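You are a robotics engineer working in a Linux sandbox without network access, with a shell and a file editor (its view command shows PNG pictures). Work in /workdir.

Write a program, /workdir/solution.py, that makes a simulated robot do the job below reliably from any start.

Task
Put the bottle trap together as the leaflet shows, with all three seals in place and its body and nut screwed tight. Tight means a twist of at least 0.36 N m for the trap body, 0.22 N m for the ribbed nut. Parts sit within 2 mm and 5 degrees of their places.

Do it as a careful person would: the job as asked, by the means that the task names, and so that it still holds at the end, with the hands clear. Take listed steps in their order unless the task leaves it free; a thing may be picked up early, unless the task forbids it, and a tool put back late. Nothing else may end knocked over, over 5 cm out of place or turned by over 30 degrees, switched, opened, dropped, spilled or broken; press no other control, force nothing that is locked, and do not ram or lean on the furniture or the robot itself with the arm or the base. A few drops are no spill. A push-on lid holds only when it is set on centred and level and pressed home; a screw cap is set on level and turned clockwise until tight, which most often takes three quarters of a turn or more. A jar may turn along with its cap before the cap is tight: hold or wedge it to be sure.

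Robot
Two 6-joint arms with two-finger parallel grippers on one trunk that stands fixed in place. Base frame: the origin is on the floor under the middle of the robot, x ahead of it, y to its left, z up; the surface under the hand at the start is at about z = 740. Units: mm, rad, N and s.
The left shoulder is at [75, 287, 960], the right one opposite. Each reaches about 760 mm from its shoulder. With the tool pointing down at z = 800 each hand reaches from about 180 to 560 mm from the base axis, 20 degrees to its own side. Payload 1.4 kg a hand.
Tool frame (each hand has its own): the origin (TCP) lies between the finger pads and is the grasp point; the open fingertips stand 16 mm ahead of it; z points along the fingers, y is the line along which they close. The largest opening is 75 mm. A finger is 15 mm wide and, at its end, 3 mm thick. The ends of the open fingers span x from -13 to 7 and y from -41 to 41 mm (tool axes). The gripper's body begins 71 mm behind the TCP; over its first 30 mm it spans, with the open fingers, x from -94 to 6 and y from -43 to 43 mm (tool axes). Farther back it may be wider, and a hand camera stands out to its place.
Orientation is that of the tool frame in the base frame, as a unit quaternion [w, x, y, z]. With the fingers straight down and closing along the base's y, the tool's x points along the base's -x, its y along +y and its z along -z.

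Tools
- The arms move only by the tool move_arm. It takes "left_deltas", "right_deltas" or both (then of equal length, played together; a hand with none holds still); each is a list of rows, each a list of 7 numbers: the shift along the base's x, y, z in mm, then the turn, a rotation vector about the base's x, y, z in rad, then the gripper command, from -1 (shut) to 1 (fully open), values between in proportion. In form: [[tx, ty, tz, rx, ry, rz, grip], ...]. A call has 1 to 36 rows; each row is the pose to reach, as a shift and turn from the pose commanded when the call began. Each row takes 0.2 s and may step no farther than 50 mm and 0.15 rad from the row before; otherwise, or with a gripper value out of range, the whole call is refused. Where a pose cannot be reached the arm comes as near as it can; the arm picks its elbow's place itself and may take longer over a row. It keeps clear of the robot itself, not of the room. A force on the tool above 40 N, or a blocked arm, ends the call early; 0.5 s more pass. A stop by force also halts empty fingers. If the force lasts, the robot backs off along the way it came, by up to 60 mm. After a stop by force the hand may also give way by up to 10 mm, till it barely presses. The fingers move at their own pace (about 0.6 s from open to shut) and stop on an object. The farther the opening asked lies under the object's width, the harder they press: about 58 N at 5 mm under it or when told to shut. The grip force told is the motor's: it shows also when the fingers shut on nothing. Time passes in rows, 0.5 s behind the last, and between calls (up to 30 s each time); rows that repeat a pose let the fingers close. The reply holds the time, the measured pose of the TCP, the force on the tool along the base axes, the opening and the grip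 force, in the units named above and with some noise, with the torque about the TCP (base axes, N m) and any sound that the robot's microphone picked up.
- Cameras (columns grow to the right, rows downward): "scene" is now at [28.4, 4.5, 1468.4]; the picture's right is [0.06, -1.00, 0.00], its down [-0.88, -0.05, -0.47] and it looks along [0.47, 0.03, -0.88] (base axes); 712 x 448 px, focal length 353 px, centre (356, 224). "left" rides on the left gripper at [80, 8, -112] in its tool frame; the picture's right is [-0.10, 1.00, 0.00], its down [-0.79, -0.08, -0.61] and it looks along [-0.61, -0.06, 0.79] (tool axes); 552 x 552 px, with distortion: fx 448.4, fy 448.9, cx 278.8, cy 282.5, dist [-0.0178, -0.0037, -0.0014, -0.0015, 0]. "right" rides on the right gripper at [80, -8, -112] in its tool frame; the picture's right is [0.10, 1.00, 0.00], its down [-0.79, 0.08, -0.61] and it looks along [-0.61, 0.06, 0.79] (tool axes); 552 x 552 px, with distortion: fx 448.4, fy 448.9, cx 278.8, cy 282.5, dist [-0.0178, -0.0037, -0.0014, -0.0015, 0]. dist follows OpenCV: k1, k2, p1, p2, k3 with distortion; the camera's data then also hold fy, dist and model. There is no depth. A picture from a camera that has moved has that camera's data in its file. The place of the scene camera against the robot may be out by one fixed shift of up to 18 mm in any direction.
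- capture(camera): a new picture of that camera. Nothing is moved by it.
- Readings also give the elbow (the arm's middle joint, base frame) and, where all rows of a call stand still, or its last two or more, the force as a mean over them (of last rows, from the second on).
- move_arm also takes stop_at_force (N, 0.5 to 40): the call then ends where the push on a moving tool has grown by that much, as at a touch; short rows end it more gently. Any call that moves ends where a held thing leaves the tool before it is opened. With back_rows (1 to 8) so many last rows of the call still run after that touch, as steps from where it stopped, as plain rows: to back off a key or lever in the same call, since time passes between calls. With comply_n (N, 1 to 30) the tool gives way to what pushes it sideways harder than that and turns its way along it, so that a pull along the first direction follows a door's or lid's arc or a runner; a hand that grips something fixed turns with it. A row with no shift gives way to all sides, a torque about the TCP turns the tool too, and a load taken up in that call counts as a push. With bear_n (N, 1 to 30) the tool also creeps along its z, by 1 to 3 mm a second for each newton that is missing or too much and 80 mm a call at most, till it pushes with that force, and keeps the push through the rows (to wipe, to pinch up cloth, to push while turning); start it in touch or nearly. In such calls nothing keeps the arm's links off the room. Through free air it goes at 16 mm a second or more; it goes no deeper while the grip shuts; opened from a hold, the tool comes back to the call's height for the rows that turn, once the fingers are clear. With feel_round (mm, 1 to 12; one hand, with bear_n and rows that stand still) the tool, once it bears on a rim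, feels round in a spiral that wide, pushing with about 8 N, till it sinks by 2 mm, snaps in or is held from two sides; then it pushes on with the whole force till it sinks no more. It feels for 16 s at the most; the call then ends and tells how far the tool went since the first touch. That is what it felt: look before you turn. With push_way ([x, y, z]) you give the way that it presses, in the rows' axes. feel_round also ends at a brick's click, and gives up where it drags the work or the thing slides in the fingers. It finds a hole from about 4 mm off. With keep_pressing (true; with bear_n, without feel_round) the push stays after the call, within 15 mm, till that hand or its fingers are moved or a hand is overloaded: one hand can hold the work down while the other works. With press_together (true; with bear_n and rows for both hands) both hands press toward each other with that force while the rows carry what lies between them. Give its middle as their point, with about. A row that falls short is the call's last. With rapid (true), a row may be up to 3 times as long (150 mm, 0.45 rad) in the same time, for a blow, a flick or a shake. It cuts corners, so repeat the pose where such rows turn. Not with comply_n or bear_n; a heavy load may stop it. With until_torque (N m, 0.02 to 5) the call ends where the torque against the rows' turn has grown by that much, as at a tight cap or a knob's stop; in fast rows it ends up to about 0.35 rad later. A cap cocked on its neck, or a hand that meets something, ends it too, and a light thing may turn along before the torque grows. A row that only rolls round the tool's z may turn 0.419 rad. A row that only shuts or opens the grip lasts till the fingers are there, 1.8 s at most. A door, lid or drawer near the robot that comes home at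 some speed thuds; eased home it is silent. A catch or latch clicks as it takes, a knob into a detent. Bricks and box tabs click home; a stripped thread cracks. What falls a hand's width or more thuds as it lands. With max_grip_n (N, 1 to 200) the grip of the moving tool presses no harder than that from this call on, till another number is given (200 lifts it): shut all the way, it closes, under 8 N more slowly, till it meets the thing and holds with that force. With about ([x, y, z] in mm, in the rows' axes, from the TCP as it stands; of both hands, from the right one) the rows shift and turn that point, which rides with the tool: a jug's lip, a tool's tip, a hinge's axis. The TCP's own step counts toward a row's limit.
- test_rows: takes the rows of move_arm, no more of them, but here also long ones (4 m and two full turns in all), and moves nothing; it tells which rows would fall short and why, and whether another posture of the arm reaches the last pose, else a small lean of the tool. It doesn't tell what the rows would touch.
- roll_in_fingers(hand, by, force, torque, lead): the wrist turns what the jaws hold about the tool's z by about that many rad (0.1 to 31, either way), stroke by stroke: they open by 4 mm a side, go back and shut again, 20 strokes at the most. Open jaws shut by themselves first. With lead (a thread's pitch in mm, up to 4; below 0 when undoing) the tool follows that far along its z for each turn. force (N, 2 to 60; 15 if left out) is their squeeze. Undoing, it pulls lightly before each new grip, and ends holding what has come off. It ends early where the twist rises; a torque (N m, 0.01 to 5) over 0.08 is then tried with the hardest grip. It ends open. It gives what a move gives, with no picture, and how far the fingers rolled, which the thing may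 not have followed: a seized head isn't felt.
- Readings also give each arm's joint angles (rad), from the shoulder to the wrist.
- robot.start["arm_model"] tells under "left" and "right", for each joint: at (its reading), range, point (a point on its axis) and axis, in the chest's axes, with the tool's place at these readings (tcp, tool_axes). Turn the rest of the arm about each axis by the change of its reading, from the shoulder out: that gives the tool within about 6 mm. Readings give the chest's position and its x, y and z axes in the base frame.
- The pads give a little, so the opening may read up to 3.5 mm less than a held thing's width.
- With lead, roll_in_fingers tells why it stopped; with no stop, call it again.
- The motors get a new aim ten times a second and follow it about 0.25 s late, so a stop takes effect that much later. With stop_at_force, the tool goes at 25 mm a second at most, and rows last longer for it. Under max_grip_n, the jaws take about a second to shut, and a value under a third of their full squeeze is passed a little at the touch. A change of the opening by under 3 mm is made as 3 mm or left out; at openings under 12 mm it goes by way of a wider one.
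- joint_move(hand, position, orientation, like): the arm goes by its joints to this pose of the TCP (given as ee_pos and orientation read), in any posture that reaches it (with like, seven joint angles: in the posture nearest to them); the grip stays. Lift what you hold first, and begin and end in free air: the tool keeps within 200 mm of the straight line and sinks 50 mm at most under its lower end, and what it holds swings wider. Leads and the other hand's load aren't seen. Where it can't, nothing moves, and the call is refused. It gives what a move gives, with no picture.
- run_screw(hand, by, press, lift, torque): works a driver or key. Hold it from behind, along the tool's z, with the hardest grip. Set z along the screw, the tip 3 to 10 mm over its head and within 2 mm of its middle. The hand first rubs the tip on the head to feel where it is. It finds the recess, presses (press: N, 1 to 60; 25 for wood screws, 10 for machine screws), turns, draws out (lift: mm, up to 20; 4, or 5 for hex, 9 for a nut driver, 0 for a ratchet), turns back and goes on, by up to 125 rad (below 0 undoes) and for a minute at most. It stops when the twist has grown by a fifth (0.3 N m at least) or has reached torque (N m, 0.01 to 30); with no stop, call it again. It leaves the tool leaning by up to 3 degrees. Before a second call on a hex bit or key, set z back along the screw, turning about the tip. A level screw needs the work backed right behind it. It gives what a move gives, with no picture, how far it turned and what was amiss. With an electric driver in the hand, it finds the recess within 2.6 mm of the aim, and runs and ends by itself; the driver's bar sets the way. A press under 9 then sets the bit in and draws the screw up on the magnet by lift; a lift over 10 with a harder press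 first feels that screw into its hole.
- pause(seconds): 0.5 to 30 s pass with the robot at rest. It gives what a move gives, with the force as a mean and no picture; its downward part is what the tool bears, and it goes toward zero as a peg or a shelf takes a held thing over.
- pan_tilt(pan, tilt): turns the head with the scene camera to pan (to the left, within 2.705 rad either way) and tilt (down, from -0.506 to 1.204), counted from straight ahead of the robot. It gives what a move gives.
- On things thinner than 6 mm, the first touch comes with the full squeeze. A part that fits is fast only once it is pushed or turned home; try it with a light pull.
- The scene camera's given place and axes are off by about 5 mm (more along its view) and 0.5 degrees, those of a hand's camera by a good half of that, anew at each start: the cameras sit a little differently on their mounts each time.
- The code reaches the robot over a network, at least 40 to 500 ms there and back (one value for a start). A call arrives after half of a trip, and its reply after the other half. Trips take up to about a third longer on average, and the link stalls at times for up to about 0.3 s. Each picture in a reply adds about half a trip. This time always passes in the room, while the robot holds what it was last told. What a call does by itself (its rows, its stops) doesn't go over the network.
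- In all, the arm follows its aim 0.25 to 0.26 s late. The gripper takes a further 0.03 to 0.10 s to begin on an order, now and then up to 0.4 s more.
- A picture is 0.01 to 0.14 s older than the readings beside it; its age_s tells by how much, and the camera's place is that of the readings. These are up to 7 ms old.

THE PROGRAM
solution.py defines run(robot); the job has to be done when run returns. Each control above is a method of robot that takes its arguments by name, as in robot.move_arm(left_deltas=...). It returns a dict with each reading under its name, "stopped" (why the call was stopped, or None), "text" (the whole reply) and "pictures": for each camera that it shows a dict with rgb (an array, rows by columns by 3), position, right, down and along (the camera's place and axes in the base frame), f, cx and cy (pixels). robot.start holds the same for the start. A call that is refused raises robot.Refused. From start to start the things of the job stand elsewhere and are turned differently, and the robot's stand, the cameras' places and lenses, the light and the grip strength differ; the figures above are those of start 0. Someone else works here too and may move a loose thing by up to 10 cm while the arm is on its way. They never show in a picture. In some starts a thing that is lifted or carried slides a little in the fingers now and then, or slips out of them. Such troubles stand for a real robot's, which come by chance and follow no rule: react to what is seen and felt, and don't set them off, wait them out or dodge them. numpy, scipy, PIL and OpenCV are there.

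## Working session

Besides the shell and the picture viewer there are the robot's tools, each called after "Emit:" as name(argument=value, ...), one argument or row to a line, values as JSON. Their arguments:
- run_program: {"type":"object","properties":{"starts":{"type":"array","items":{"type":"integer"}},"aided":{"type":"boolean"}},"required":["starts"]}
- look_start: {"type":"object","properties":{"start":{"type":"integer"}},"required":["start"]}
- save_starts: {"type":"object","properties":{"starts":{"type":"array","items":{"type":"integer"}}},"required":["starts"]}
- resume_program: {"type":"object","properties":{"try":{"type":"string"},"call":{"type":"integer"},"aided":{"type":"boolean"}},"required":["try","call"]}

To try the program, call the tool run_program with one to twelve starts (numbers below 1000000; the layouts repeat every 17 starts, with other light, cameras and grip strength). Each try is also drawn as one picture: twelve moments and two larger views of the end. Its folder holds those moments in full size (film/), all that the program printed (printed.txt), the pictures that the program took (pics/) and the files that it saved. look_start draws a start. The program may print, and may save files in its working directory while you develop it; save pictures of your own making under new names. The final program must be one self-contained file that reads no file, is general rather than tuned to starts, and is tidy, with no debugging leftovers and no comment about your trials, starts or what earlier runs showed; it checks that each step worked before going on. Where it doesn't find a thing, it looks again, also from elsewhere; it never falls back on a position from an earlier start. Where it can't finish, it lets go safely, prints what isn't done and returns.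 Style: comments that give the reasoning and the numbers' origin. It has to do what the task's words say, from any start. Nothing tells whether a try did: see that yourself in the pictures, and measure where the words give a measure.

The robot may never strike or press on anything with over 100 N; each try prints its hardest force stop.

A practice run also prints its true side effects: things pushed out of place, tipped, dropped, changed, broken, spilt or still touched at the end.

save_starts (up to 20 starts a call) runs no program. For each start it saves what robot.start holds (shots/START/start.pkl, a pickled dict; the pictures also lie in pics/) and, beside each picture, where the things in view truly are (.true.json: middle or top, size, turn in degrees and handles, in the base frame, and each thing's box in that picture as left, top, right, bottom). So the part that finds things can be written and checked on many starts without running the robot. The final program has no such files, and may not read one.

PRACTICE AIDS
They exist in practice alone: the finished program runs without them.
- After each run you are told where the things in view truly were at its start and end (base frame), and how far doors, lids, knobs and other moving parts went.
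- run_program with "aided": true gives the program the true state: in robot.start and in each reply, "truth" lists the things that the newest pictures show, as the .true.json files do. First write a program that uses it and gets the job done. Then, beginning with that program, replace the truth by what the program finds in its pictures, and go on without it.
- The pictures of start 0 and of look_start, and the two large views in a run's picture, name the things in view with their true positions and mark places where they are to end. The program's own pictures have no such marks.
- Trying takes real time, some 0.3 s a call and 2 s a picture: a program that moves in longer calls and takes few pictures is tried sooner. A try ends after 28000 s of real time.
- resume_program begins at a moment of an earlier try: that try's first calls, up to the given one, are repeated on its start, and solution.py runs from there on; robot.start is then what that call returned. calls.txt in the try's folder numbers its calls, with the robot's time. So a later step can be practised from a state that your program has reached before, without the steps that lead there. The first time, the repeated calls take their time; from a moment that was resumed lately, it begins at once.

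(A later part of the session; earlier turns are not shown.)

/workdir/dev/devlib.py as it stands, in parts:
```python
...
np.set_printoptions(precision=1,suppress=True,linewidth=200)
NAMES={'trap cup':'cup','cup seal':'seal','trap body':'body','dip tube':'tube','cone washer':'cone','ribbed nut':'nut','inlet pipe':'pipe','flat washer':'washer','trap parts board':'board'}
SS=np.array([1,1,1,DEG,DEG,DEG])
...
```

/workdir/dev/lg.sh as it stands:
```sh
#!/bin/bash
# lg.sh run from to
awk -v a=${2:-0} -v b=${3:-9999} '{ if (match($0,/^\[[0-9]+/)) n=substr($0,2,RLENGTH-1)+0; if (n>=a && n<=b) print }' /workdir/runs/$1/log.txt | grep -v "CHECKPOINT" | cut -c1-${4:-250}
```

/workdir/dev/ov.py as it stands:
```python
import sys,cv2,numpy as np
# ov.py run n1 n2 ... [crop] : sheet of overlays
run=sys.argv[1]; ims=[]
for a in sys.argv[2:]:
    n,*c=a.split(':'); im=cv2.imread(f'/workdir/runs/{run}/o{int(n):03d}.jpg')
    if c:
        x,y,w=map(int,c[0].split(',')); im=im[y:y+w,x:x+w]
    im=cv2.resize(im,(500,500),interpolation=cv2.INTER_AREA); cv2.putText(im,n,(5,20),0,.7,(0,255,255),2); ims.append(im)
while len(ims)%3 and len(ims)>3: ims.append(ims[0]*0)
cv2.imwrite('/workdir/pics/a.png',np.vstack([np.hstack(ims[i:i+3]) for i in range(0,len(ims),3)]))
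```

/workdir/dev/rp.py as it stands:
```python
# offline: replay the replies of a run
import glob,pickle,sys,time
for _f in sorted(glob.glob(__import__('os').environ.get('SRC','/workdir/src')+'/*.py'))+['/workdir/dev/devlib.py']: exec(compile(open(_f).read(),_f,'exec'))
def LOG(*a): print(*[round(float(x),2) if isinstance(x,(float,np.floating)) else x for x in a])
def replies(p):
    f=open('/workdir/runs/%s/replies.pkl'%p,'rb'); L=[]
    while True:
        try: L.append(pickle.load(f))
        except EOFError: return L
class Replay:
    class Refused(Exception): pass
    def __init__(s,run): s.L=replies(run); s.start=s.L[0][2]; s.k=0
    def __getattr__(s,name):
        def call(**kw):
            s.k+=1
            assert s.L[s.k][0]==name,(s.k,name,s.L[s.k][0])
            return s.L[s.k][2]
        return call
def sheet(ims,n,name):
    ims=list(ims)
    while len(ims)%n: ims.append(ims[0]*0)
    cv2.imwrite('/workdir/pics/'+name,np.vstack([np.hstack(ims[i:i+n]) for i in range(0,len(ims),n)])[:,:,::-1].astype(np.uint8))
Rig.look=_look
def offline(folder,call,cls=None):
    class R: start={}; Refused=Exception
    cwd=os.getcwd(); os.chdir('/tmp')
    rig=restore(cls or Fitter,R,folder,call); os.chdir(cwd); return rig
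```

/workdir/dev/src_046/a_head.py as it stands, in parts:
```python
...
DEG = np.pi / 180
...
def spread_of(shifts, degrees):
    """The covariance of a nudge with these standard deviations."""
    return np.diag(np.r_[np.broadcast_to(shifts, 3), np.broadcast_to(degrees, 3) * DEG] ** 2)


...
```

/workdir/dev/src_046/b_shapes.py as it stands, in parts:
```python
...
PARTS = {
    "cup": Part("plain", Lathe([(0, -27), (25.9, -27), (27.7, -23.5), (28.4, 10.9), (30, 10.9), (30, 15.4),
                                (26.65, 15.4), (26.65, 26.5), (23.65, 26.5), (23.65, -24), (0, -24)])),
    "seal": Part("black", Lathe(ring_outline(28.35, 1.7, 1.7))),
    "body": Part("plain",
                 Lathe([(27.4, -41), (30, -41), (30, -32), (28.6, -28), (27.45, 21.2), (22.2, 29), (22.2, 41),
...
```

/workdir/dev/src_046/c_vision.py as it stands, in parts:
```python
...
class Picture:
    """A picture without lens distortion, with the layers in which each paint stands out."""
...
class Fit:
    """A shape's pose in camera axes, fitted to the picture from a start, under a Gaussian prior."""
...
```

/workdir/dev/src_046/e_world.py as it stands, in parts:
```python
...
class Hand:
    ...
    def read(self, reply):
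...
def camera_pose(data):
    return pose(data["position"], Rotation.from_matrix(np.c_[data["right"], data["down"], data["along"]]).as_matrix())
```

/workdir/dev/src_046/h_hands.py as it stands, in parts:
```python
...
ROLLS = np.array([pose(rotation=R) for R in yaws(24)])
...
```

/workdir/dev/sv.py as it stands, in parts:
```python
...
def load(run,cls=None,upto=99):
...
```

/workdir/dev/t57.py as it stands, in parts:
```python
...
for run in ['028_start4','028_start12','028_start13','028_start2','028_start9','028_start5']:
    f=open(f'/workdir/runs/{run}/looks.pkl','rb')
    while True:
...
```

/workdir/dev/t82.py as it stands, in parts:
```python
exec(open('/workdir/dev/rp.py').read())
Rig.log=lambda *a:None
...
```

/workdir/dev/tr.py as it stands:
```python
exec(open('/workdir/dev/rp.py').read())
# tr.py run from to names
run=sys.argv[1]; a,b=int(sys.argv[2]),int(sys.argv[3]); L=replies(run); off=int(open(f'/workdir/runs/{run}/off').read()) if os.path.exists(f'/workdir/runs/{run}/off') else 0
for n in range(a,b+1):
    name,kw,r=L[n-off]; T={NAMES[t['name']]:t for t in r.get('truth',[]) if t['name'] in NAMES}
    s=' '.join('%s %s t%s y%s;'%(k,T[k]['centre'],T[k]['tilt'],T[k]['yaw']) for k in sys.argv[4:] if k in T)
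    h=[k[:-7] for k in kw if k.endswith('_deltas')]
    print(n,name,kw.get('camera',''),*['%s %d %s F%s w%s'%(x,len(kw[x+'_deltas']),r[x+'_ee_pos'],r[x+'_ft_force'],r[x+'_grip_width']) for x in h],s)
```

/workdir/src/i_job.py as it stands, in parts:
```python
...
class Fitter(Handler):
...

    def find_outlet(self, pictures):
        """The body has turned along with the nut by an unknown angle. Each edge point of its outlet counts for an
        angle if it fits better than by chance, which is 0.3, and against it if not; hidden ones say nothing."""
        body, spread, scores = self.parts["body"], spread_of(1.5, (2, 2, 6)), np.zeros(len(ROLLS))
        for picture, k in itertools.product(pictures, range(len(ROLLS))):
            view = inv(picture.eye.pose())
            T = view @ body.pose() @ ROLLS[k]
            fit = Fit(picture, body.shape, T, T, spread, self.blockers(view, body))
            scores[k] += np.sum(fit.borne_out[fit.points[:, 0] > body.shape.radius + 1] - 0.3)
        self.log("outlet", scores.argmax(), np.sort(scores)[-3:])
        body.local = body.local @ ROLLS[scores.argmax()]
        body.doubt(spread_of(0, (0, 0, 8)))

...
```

```bash
cd /workdir; python dev/ov.py 046_start128 273 274 277 284 286 290; python dev/tr.py 046_start128 0 2 body nut board| cut -c1-190;  dev/lg.sh 046_start128 150 262 200 | grep -E "site|set down|plan|looks" | cut -c1-120 | head -20
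```

```text
0 start  body [380.0, 222.0, 776.0] t93 y126.0; nut [560.0, -89.0, 759.0] t0 y81.0; board [431.0, -25.0, 752.0] t0 y-84.0;
1 move_arm  left 7 [250.4, 358.1, 988.9] F[3.3, 0.5, 1.3] w74.9 right 7 [250.5, -299.3, 989.9] F[3.3, -1.1, 1.4] w74.9 body [380.0, 222.0, 776.0] t93 y126.0; nut [560.0, -89.0, 759.0] t0 y81
2 pan_tilt  body [380.0, 222.0, 776.0] t93 y126.0; nut [560.0, -89.0, 759.0] t0 y81.0; board [431.0, -25.0, 752.0] t0 y-84.0;
[171 338/608] looks [('cup', [0.76, 0.61]), ('body', [0.65, 0.52])]
[180 362/658] looks [('cup', [0.78, None]), ('body', [0.0, 0.46])]
[189 388/718] looks [('cup', [0.76, 0.0]), ('body', [0.4, 0.47])]
[203 411/761] looks [('cup', [0.81, 0.65]), ('body', [0.38, 0.46])]
[203 411/770] site [ 485.7 -162.5  777. ] [79.] [103.] 8 14 5.89
[211 432/802] set down body 0.6 [ -0.1  -0.8   1.2  -0.6   0.4 104.3]
[211 432/802] plan tube 1.0 right tilt 30.0
[224 456/833] looks [('body', [0.5, None]), ('tube', [0.79, 0.56])]
[227 458/838] looks [('body', [0.46, 0.55]), ('tube', [0.74, 0.54])]
[230 461/842] looks [('body', [0.48, 0.55]), ('tube', [0.76, 0.53])]
[235 466/851] looks [('body', [0.47, 0.58]), ('tube', [0.78, 0.53])]
[242 476/865] looks [('body', [0.52, 0.57])]
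[242 476/866] plan cone 1.0 right tilt 0.0
[255 502/907] looks [('body', [0.43, 0.6]), ('cone', [0.93, 0.87])]
[260 509/920] looks [('body', [0.43, 0.59]), ('cone', [0.83, 0.89])]
```

View /workdir/pics/a.png

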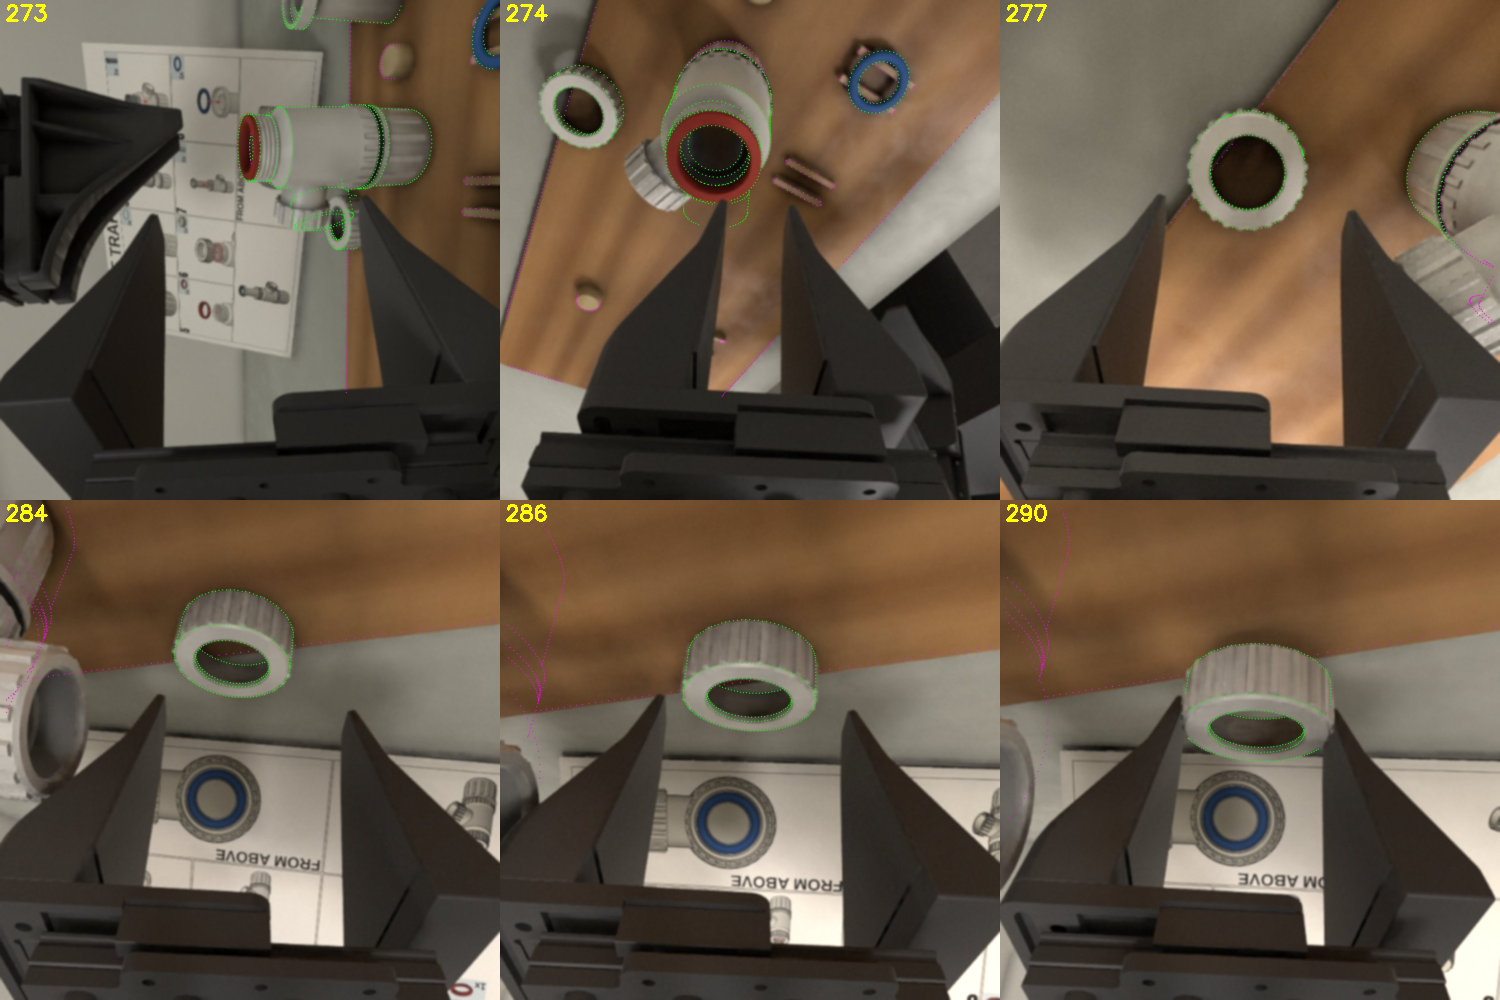

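```bash
cd /workdir; dev/lg.sh 046_start128 150 212 160 | grep -v TRUTH;  python dev/tr.py 046_start128 166 204 cup body | cut -c1-190 | grep -v capture
```

```text
[155 298/526] lifted body 0.79 20.08 -0.37
[158 312/559] station 2.68 [418.8  73.8 897.6] [-0.5 -0.8  0.5] 1.6
[160 316/565] close in cup 0.83
[162 318/570] close in cup 0.8
[164 322/575] clasp cup 54.7 53.3
[167 336/598] wind 233.77 0.05 0.06
[171 338/608] looks [('cup', [0.76, 0.61]), ('body', [0.65, 0.52])]
[173 348/624] clasp body 43.8 53.1
[176 360/647] wind 233.77 0.0 0.04
[180 362/658] looks [('cup', [0.78, None]), ('body', [0.0, 0.46])]
[182 373/679] clasp body 43.8 53.2
[185 386/707] wind 234.91 0.04 0.07
[189 388/718] looks [('cup', [0.76, 0.0]), ('body', [0.4, 0.47])]
[191 399/734] clasp body 43.5 52.8
   TEXT 192 ['stopped in row 4 (right hand): the torque grew by the amount asked; the commanded pose is now the measured one']
[193 402/740] wind 22.92 0.32 0.38
[194 403/742] wind 27.5 0.51 0.57
[195 404/744] wind 28.65 0.53 0.58
[196 405/746] wind 29.79 0.54 0.6
[197 406/749] wind 30.94 0.57 0.63
[201 411/756] tight body [ 0.   0.2 59.5]
[203 411/761] looks [('cup', [0.81, 0.65]), ('body', [0.38, 0.46])]
[203 411/761] home body [-0.3 -0.3 58.8]
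[203 411/770] site [ 485.7 -162.5  777. ] [79.] [103.] 8 14 5.89
[203 411/770] carry body 1.0
[211 432/802] set down body 0.6 [ -0.1  -0.8   1.2  -0.6   0.4 104.3]
[211 432/802] plan tube 1.0 right tilt 30.0
166 move_arm  right 20 [358.6, -5.9, 967.0] F[-0.2, 1.1, 0.3] w43.2 cup [413.0, 72.0, 895.0] t59 y160.0; body [382.0, 19.0, 916.0] t59 y-118.0;
167 move_arm  right 2 [358.6, -5.9, 966.9] F[-0.3, -0.4, -0.4] w43.2 cup [413.0, 72.0, 895.0] t59 y160.0; body [382.0, 19.0, 916.0] t59 y-127.0;
168 move_arm  right 2 [360.5, -5.4, 968.6] F[0.6, 0.6, -1.5] w43.2 cup [414.0, 73.0, 895.0] t59 y160.0; body [383.0, 20.0, 917.0] t59 y-127.0;
169 move_arm  right 1 [359.9, -4.9, 969.8] F[-0.8, -0.2, -1.4] w64.3 cup [413.0, 73.0, 894.0] t59 y159.0; body [381.0, 21.0, 916.0] t59 y-127.0;
172 move_arm  right 33 [357.0, 2.4, 976.7] F[-0.4, 0.5, 2.6] w64.3 cup [413.0, 73.0, 894.0] t59 y159.0; body [381.0, 21.0, 915.0] t59 y-127.0;
173 move_arm  right 1 [357.0, -0.3, 971.7] F[0.0, 0.2, -0.7] w43.8 cup [413.0, 74.0, 894.0] t58 y159.0; body [381.0, 22.0, 917.0] t58 y-127.0;
174 move_arm  right 20 [360.2, -2.4, 968.4] F[1.4, 2.8, 0.1] w43.8 cup [413.0, 72.0, 894.0] t58 y160.0; body [378.0, 35.0, 933.0] t58 y135.0;
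175 move_arm  right 20 [353.5, -4.8, 967.4] F[0.5, 0.1, 0.6] w43.8 cup [411.0, 72.0, 894.0] t60 y158.0; body [395.0, 24.0, 932.0] t60 y-9.0;
176 move_arm  right 2 [353.0, -4.6, 967.9] F[4.6, 2.3, -0.1] w43.8 cup [411.0, 71.0, 894.0] t60 y158.0; body [395.0, 23.0, 931.0] t60 y-12.0;
177 move_arm  right 2 [355.0, -6.0, 968.5] F[-1.0, 0.5, -1.4] w43.8 cup [411.0, 71.0, 894.0] t59 y159.0; body [396.0, 23.0, 932.0] t59 y-12.0;
178 move_arm  right 1 [354.9, -5.9, 968.8] F[-0.2, 1.4, -1.1] w64.6 cup [411.0, 71.0, 894.0] t59 y159.0; body [396.0, 23.0, 931.0] t59 y-12.0;
181 move_arm  right 33 [355.1, -2.6, 971.5] F[-1.0, 1.1, 2.5] w64.6 cup [411.0, 72.0, 894.0] t60 y159.0; body [396.0, 24.0, 931.0] t60 y-12.0;
182 move_arm  right 1 [355.0, -3.6, 969.0] F[0.2, 0.3, -0.3] w43.8 cup [411.0, 72.0, 893.0] t59 y159.0; body [396.0, 24.0, 932.0] t59 y-12.0;
183 move_arm  right 21 [356.0, -4.0, 966.2] F[-0.8, 0.3, -0.3] w43.8 cup [410.0, 70.0, 894.0] t59 y159.0; body [381.0, 19.0, 914.0] t59 y-112.0;
184 move_arm  right 20 [351.9, -5.0, 968.4] F[1.1, -0.5, 0.1] w43.8 cup [410.0, 70.0, 894.0] t59 y158.0; body [374.0, 35.0, 929.0] t59 y138.0;
185 move_arm  right 2 [352.0, -5.1, 968.4] F[0.4, 0.0, 0.9] w43.8 cup [410.0, 70.0, 894.0] t59 y158.0; body [374.0, 35.0, 929.0] t59 y138.0;
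186 move_arm  right 2 [352.9, -5.8, 968.7] F[0.5, 1.0, -3.0] w43.8 cup [410.0, 70.0, 895.0] t59 y158.0; body [374.0, 35.0, 929.0] t59 y138.0;
187 move_arm  right 1 [353.3, -5.3, 969.1] F[-0.5, 0.8, -0.8] w64.6 cup [411.0, 71.0, 893.0] t60 y158.0; body [375.0, 36.0, 927.0] t60 y139.0;
190 move_arm  right 33 [354.2, -1.4, 969.7] F[-0.3, -0.2, 0.8] w64.6 cup [411.0, 72.0, 893.0] t60 y158.0; body [375.0, 36.0, 927.0] t60 y139.0;
191 move_arm  right 1 [354.3, -2.1, 968.2] F[0.0, 0.2, 1.3] w43.5 cup [411.0, 72.0, 893.0] t59 y158.0; body [375.0, 37.0, 928.0] t59 y138.0;
192 move_arm  right 20 [355.0, -0.3, 967.3] F[0.6, -0.2, 0.1] w43.5 cup [411.0, 73.0, 893.0] t59 y158.0; body [378.0, 38.0, 930.0] t59 y128.0;
193 move_arm  right 2 [354.5, -0.3, 966.3] F[-2.9, -1.8, 0.3] w43.5 cup [409.0, 74.0, 892.0] t59 y158.0; body [377.0, 39.0, 930.0] t59 y126.0;
194 move_arm  right 2 [353.8, -0.1, 965.5] F[0.3, -0.2, -0.2] w43.5 cup [407.0, 75.0, 891.0] t59 y158.0; body [376.0, 39.0, 929.0] t59 y124.0;
195 move_arm  right 2 [353.9, -0.1, 965.3] F[-0.3, -0.3, 0.3] w43.5 cup [407.0, 75.0, 890.0] t58 y158.0; body [376.0, 40.0, 929.0] t58 y124.0;
196 move_arm  right 2 [353.6, -0.1, 965.0] F[0.0, 1.0, 0.3] w43.5 cup [406.0, 75.0, 890.0] t59 y158.0; body [376.0, 40.0, 929.0] t59 y124.0;
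197 move_arm  right 2 [353.0, -0.0, 964.5] F[0.7, 1.0, 0.5] w43.5 cup [406.0, 75.0, 890.0] t58 y158.0; body [375.0, 40.0, 929.0] t58 y123.0;
198 move_arm  right 2 [353.2, -0.2, 965.1] F[1.6, 2.3, -1.3] w43.5 cup [406.0, 74.0, 890.0] t59 y158.0; body [376.0, 39.0, 929.0] t59 y123.0;
199 move_arm  left 2 [406.4, 82.7, 895.8] F[-2.5, -0.3, -0.2] w54.7 cup [406.0, 74.0, 890.0] t59 y158.0; body [376.0, 39.0, 929.0] t59 y123.0;
200 move_arm  left 1 [406.5, 82.9, 895.8] F[-1.3, 0.0, -0.7] w74.6 cup [405.0, 73.0, 887.0] t58 y158.0; body [375.0, 38.0, 927.0] t58 y123.0;
201 move_arm  left 7 [404.3, 111.0, 934.0] F[-0.1, 0.0, -1.5] w74.6 cup [405.0, 73.0, 887.0] t58 y158.0; body [375.0, 38.0, 926.0] t58 y123.0;
204 move_arm  right 13 [480.9, -159.5, 907.7] F[0.7, -0.4, 0.4] w43.5 cup [483.0, -165.0, 798.0] t0 y134.0; body [486.0, -152.0, 857.0] t0 y75.0;
```

```bash
cd /workdir; python dev/ov.py 046_start128 170 171 179 180 188 189
```

```text
(no output)
```

View /workdir/pics/a.png

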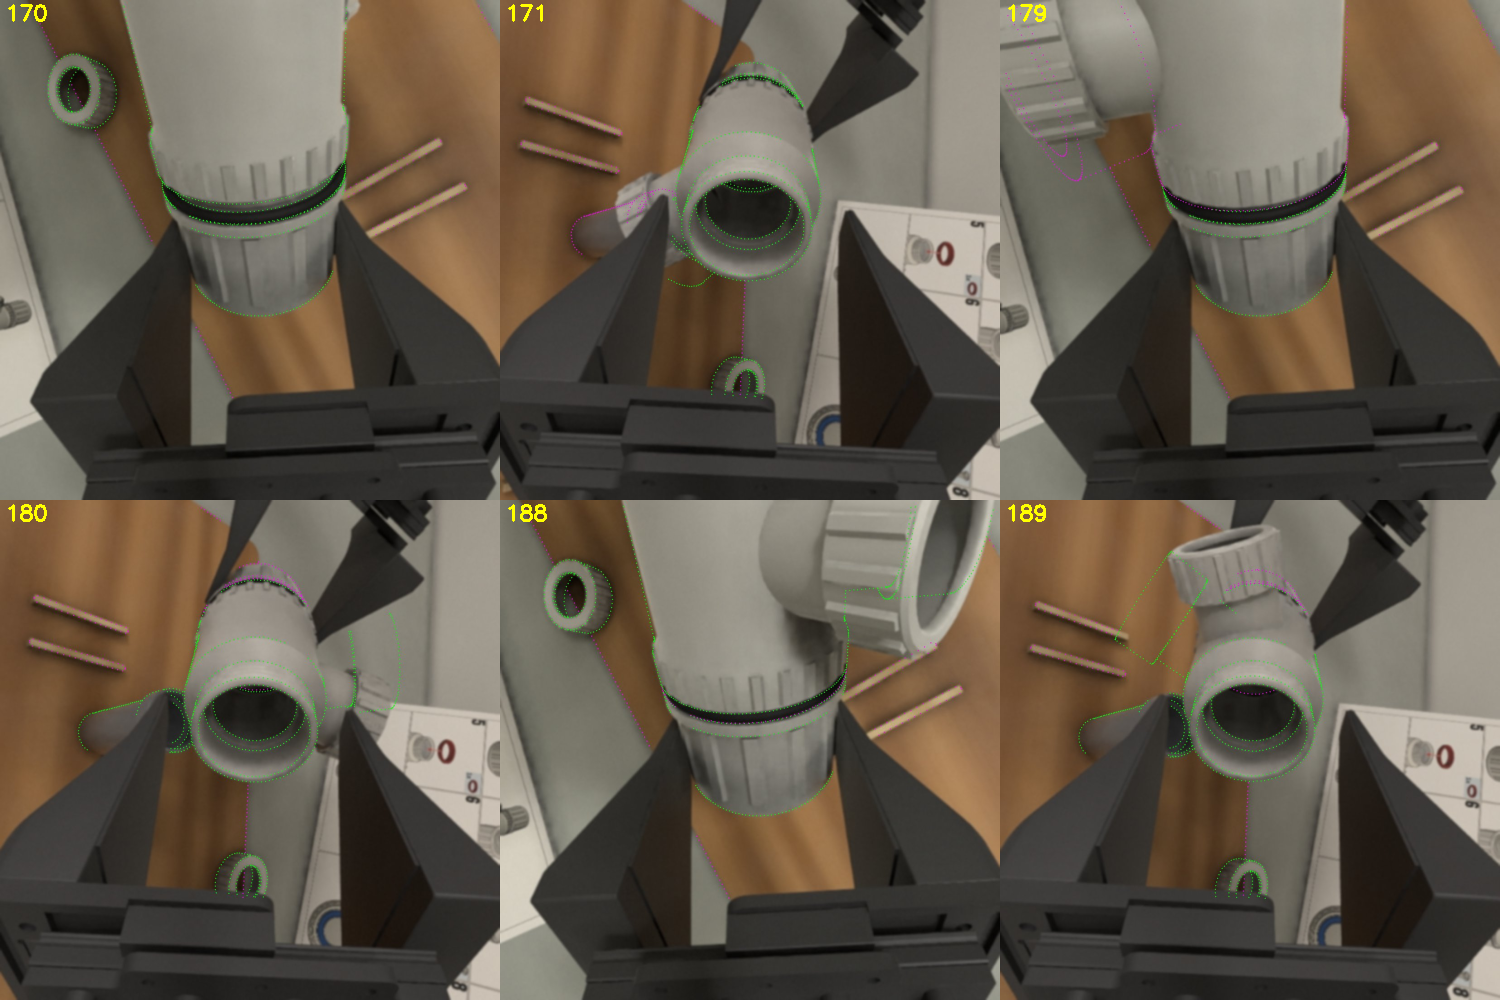

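```bash
cd /workdir; cat > dev/t90.py <<'EOF'
import sys,glob
exec(open('/workdir/dev/rp.py').read())
def looks(run):
    f=open(f'/workdir/runs/{run}/looks.pkl','rb')
    while True:
        try: yield pickle.load(f)
        except EOFError: return
def pic(l):
    P=Picture.__new__(Picture); P.f,P.centre=l['f'],l['centre']; P.rgb=l['rgb'].astype(np.float32); P.size=np.array(P.rgb.shape[1::-1])
    P.free=np.unpackbits(l['free'])[:P.size.prod()].reshape(P.rgb.shape[:2]); P.slopes,P.maps,P.small={},{},None; return P
shape=PARTS['body']; spread=spread_of(1.5,(2,2,6)); out=[]
for run in sys.argv[2:]:
    R=replies(run)
    for l in looks(run):
        if 'body' not in l['poses'] or l['quality'].get('body') is None: continue
        P=pic(l); T=l['poses']['body']; bl=[(PARTS[k],v) for k,v in l['poses'].items() if k!='body']
        def score(T):
            fit=Fit(P,shape,T,T,spread,bl); o=fit.borne_out[fit.points[:,0]>shape.radius+1]; return np.sum(o-.3),len(o)
        s0,n0=score(T)
        r=R[l['n']][2]; tr=[t for t in r.get('truth',[]) if t['name']=='trap body']
        err=np.nan
        if tr and tr[0]['tilt']<10:
            x=camera_pose(r['pictures'][l['camera']])[:3,:3]@T[:3,0]; err=(tr[0]['yaw']-np.arctan2(x[1],x[0])/DEG+180)%360-180
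        S=[score(T@K)[0] for K in ROLLS] if s0<3 and n0>10 else None
        out.append((run,l['n'],l['quality']['body'],s0,n0,err,S))
pickle.dump(out,open(sys.argv[1],'wb'))
EOF
(python dev/t90.py /tmp/o1.pkl 046_start128 046_start129 046_start131 046_start132 044_start120 044_start121 044_start122 &
python dev/t90.py /tmp/o2.pkl 046_start134 046_start135 044_start123 044_start124 044_start125 044_start126 044_start127; wait) 2>&1 | tail -5
python - <<'EOF'
import pickle,numpy as np
o=pickle.load(open('/tmp/o1.pkl','rb'))+pickle.load(open('/tmp/o2.pkl','rb'))
print(len(o),sum(x[6] is not None for x in o))
for run,n,q,s0,n0,err,S in o:
    if S is not None and (max(S)-s0>10 or abs(err)>15):
        k=int(np.argmax(S)); print(run[4:],n,'q%.2f s0 %.0f n %d err %.0f | best %d %.0f'%(q,s0,n0,err,(k*15+180)%360-180,max(S)))
EOF
```

```text
1248 79
start128 171 q0.52 s0 -5 n 38 err nan | best -15 16
start128 179 q0.00 s0 -36 n 172 err nan | best -30 26
start128 180 q0.46 s0 -7 n 96 err nan | best -30 28
start128 188 q0.40 s0 -10 n 121 err nan | best 120 2
start128 189 q0.47 s0 -16 n 98 err nan | best -45 4
start128 202 q0.38 s0 -20 n 109 err nan | best -30 13
start128 203 q0.46 s0 -12 n 49 err nan | best -30 4
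start128 205 q0.55 s0 -9 n 37 err -28 | best -30 23
start128 211 q0.60 s0 -13 n 89 err -28 | best -30 41
start128 223 q0.50 s0 -11 n 101 err -25 | best -30 15
start128 226 q0.46 s0 -11 n 102 err -26 | best -30 15
start128 229 q0.48 s0 -10 n 102 err -25 | best -30 16
start128 230 q0.55 s0 2 n 54 err -28 | best -30 35
start128 234 q0.47 s0 -11 n 101 err -26 | best -30 21
start128 241 q0.52 s0 -10 n 101 err -26 | best -30 18
start128 242 q0.57 s0 -12 n 133 err -28 | best -30 40
start128 245 q0.00 s0 -10 n 58 err -28 | best 150 0
start128 254 q0.43 s0 -22 n 130 err -33 | best -30 23
start128 255 q0.60 s0 -0 n 20 err -33 | best -30 30
start128 259 q0.43 s0 -20 n 130 err -37 | best -30 26
start128 266 q0.43 s0 -20 n 130 err -39 | best -30 26
start128 273 q0.45 s0 -19 n 130 err -42 | best -45 25
start128 274 q0.50 s0 -1 n 52 err -43 | best -45 38
start128 277 q0.00 s0 -5 n 43 err -41 | best -45 3
start128 293 q0.00 s0 -25 n 135 err -48 | best 150 0
start128 294 q0.00 s0 -24 n 88 err -51 | best 135 17
start120 162 q0.47 s0 -13 n 124 err nan | best -15 9
start134 201 q0.38 s0 -8 n 49 err nan | best -15 14
start134 213 q0.39 s0 -24 n 124 err nan | best -75 1
start134 387 q0.00 s0 -41 n 205 err nan | best -165 1
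start134 396 q0.00 s0 -31 n 189 err nan | best 150 0
start134 405 q0.00 s0 -26 n 244 err nan | best 165 0
start124 352 q0.00 s0 -18 n 198 err nan | best 165 0
start125 145 q0.56 s0 -7 n 50 err nan | best -15 22
start125 153 q0.00 s0 -38 n 184 err nan | best 165 0
start125 162 q0.41 s0 -17 n 113 err nan | best -30 27
start125 163 q0.52 s0 -20 n 108 err nan | best -30 48
start125 390 q0.53 s0 -3 n 66 err nan | best 15 21
start127 309 q0.00 s0 -9 n 138 err nan | best -105 1
start127 310 q0.00 s0 -12 n 88 err nan | best -75 0
```

```bash
cd /workdir; sed -n 1,125p src/b_shapes.py
```

```text
# ---------------------------------------------------------------------------------------------------------------
# Shapes. Each lists its edges as rows of (point, tangent, outward direction); an edge that is only a crease has
# no outward direction.

class Lathe:
    """A solid of revolution about z, from its closed (radius, height) outline, counter-clockwise. The corners
    listed in dull show no edge in a picture."""

    def __init__(self, outline, frame=np.eye(4), dull=()):
        self.frame, self.dull = frame, dull
        self.start = np.array(outline, float)
        self.run = np.roll(self.start, -1, axis=0) - self.start
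        self.normal = unit(self.run[:, ::-1] * [1, -1])

    def distance(self, points):
        """From points to the surface."""
        points = moved(inv(self.frame), points)
        away = np.stack([np.hypot(points[..., 0], points[..., 1]), points[..., 2]], axis=-1)[..., None, :] - self.start
        share = np.clip(np.sum(away * self.run, axis=-1) / np.sum(self.run ** 2, axis=-1), 0, 1)
        return np.sqrt(np.sum((away - share[..., None] * self.run) ** 2, axis=-1).min(axis=-1))

    def skin(self):
        """Points on the outer rims, which stand for the solid when it is carried."""
        rims = self.start[(self.normal[:, 0] > 0.5) | (np.roll(self.normal, 1, axis=0)[:, 0] > 0.5)]
        rims = rims[np.unique(np.round(rims[:, 1] / 12), return_index=True)[1]]
        rims = np.vstack([rims, rims.mean(axis=0), [rims[:, 0].min(), self.start[:, 1].min()]])
        a = np.arange(10) * np.pi / 5
        return moved(self.frame, np.vstack([np.c_[r * np.cos(a), r * np.sin(a), z + 0 * a] for r, z in rims]))

    def edges(self, eye, step):
        eye = moved(inv(self.frame), eye)
        away, bearing = np.hypot(eye[0], eye[1]), np.arctan2(eye[1], eye[0])
        rows = [np.zeros((0, 9))]
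        for k, ((r, z), normal, run) in enumerate(zip(self.start, self.normal, self.run)):
            before = self.normal[k - 1]
            if r > 0 and k not in self.dull:
                a = bearing + np.linspace(0, 2 * np.pi, int(2 * np.pi * r / step) + 4, endpoint=False)
                c, s = np.cos(a), np.sin(a)
                seen = [n[0] * (away * np.cos(a - bearing) - r) + n[1] * (eye[2] - z) > 0 for n in (before, normal)]
                rim = seen[0] != seen[1]
                crease = seen[0] & seen[1] & (before @ normal < 0.85)
                out = unit(before + normal)
                rows.append(np.c_[r * c, r * s, z + 0 * a, -s, c, 0 * a,
                                  np.c_[out[0] * c, out[0] * s, out[1] + 0 * a] * rim[:, None]][rim | crease])
            # The two lines where the cone of this segment turns away from the eye.
            limb = (normal[0] * r + normal[1] * (z - eye[2])) / (normal[0] * away + 1e-9)
            count = int(np.hypot(*run) / step + 0.5)
            if abs(limb) < 1 and normal[0] > 0.1 and count:
                along = [r, z] + (np.arange(count)[:, None] + 0.5) / count * run
                for a in bearing + np.array([1, -1]) * np.arccos(limb):
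                    spin = np.array([[np.cos(a), np.sin(a), 0], [0, 0, 1]])
                    rows.append(np.c_[along @ spin, np.tile(np.r_[unit(run) @ spin, normal @ spin], (count, 1))])
        rows = np.vstack(rows).reshape(-1, 3, 3) @ self.frame[:3, :3].T
        rows[:, 0] += self.frame[:3, 3]
        return rows

    def cuts(self, starts, ends):
        """Which of the segments from starts to ends pass through the surface."""
        P = moved(inv(self.frame), starts)
        D = moved(inv(self.frame), ends) - P
        (r0, z0), (dr, dz) = self.start.T, self.run.T
        # On a cone dz * radius = u + v t, which squared is a quadratic in t.
        u, v = dz * r0 + dr * (P[:, 2:] - z0), dr * D[:, 2:]
        flat = [np.sum(a[:, :2] * b[:, :2], axis=1, keepdims=True) for a, b in ((D, D), (P, D), (P, P))]
        a, b, c = dz ** 2 * flat[0] - v * v, dz ** 2 * flat[1] - u * v, dz ** 2 * flat[2] - u * u
        root = np.sqrt(np.maximum(b * b - a * c, 0))
        hit = np.zeros(len(P), bool)
        for sign in (1, -1):
            t = (-b + sign * root) / np.where(np.abs(a) > 1e-9, a, 1e-9)
            r = np.sqrt(np.maximum((flat[0] * t + 2 * flat[1]) * t + flat[2], 0)) - r0
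            z = P[:, 2:] + t * D[:, 2:] - z0
            share = (r * dr + z * dz) / (dr * dr + dz * dz)
            on_cone = np.abs(r * self.normal[:, 0] + z * self.normal[:, 1]) < 0.01
            hit |= (on_cone & (t > 0) & (t < 1) & (share >= 0) & (share <= 1)).any(axis=1)
        return hit


def line_edges(corners, outward, step):
    """Edge rows along a polyline."""
    rows = []
    for a, b in zip(corners[:-1], corners[1:]):
        a, b = np.array(a, float), np.array(b, float)
        count = max(1, int(np.linalg.norm(b - a) / step))
        rows += [[a + (b - a) * (k + 0.5) / count, unit(b - a), outward] for k in range(count)]
    return np.array(rows, float)


class Part:
    """A rigid thing made of lathes. Its origin lies on its axis at half height; z points up when it is fitted."""

    def __init__(self, paint, *lathes):
        self.paint, self.lathes = paint, lathes
        self.radius, self.half = lathes[0].start.max(axis=0)
        self.reach = max(np.linalg.norm(lathe.start, axis=1).max() for lathe in lathes)
        self.skin = np.vstack([lathe.skin() for lathe in lathes])

    def distance(self, points):
        return np.min([lathe.distance(points) for lathe in self.lathes], axis=0)

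    def cuts(self, starts, ends):
        return np.any([lathe.cuts(starts, ends) for lathe in self.lathes], axis=0)

    def edges(self, eye, step):
        """The edges that the eye sees, and the paint to look for at each."""
        rows = np.vstack([lathe.edges(eye, step) for lathe in self.lathes])
        sight = unit(eye - rows[:, 0])
        clear = rows[:, 0] + 0.3 * rows[:, 2] + 0.5 * sight
        seen = ~self.cuts(clear, eye[None])
        if self.paint != "plain":  # colour changes only where something else lies behind the edge
            seen &= rows[:, 2].any(axis=1) & ~self.cuts(clear, clear - 150 * sight)
        return rows[seen], np.full(seen.sum(), self.paint)


class Board:
    """The parts board with its rails and pegs; origin in the middle of its top, x along its length."""
    HALF = np.array([280.2, 135.2])
    CORNER = 15.0
    # Rails: middle x, middle y, half length; each is 4.6 mm wide and 9 mm high.
    RAILS = [(-130.0, -50.0, 34.0), (-100.0, -50.0, 34.0), (95.5, -50.0, 23.5), (114.5, -50.0, 23.5),
             (185.0, -50.0, 24.0), (205.0, -50.0, 24.0)]
    PEGS = [(-110.2, 64.2), (204.7, 49.7)]
    PEG = [(0, 0), (11.6, 0), (11.6, 13.7), (0, 13.7)]

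    def __init__(self):
        self.pegs = [Lathe(self.PEG, pose([x, y, 0])) for x, y in self.PEGS]
```

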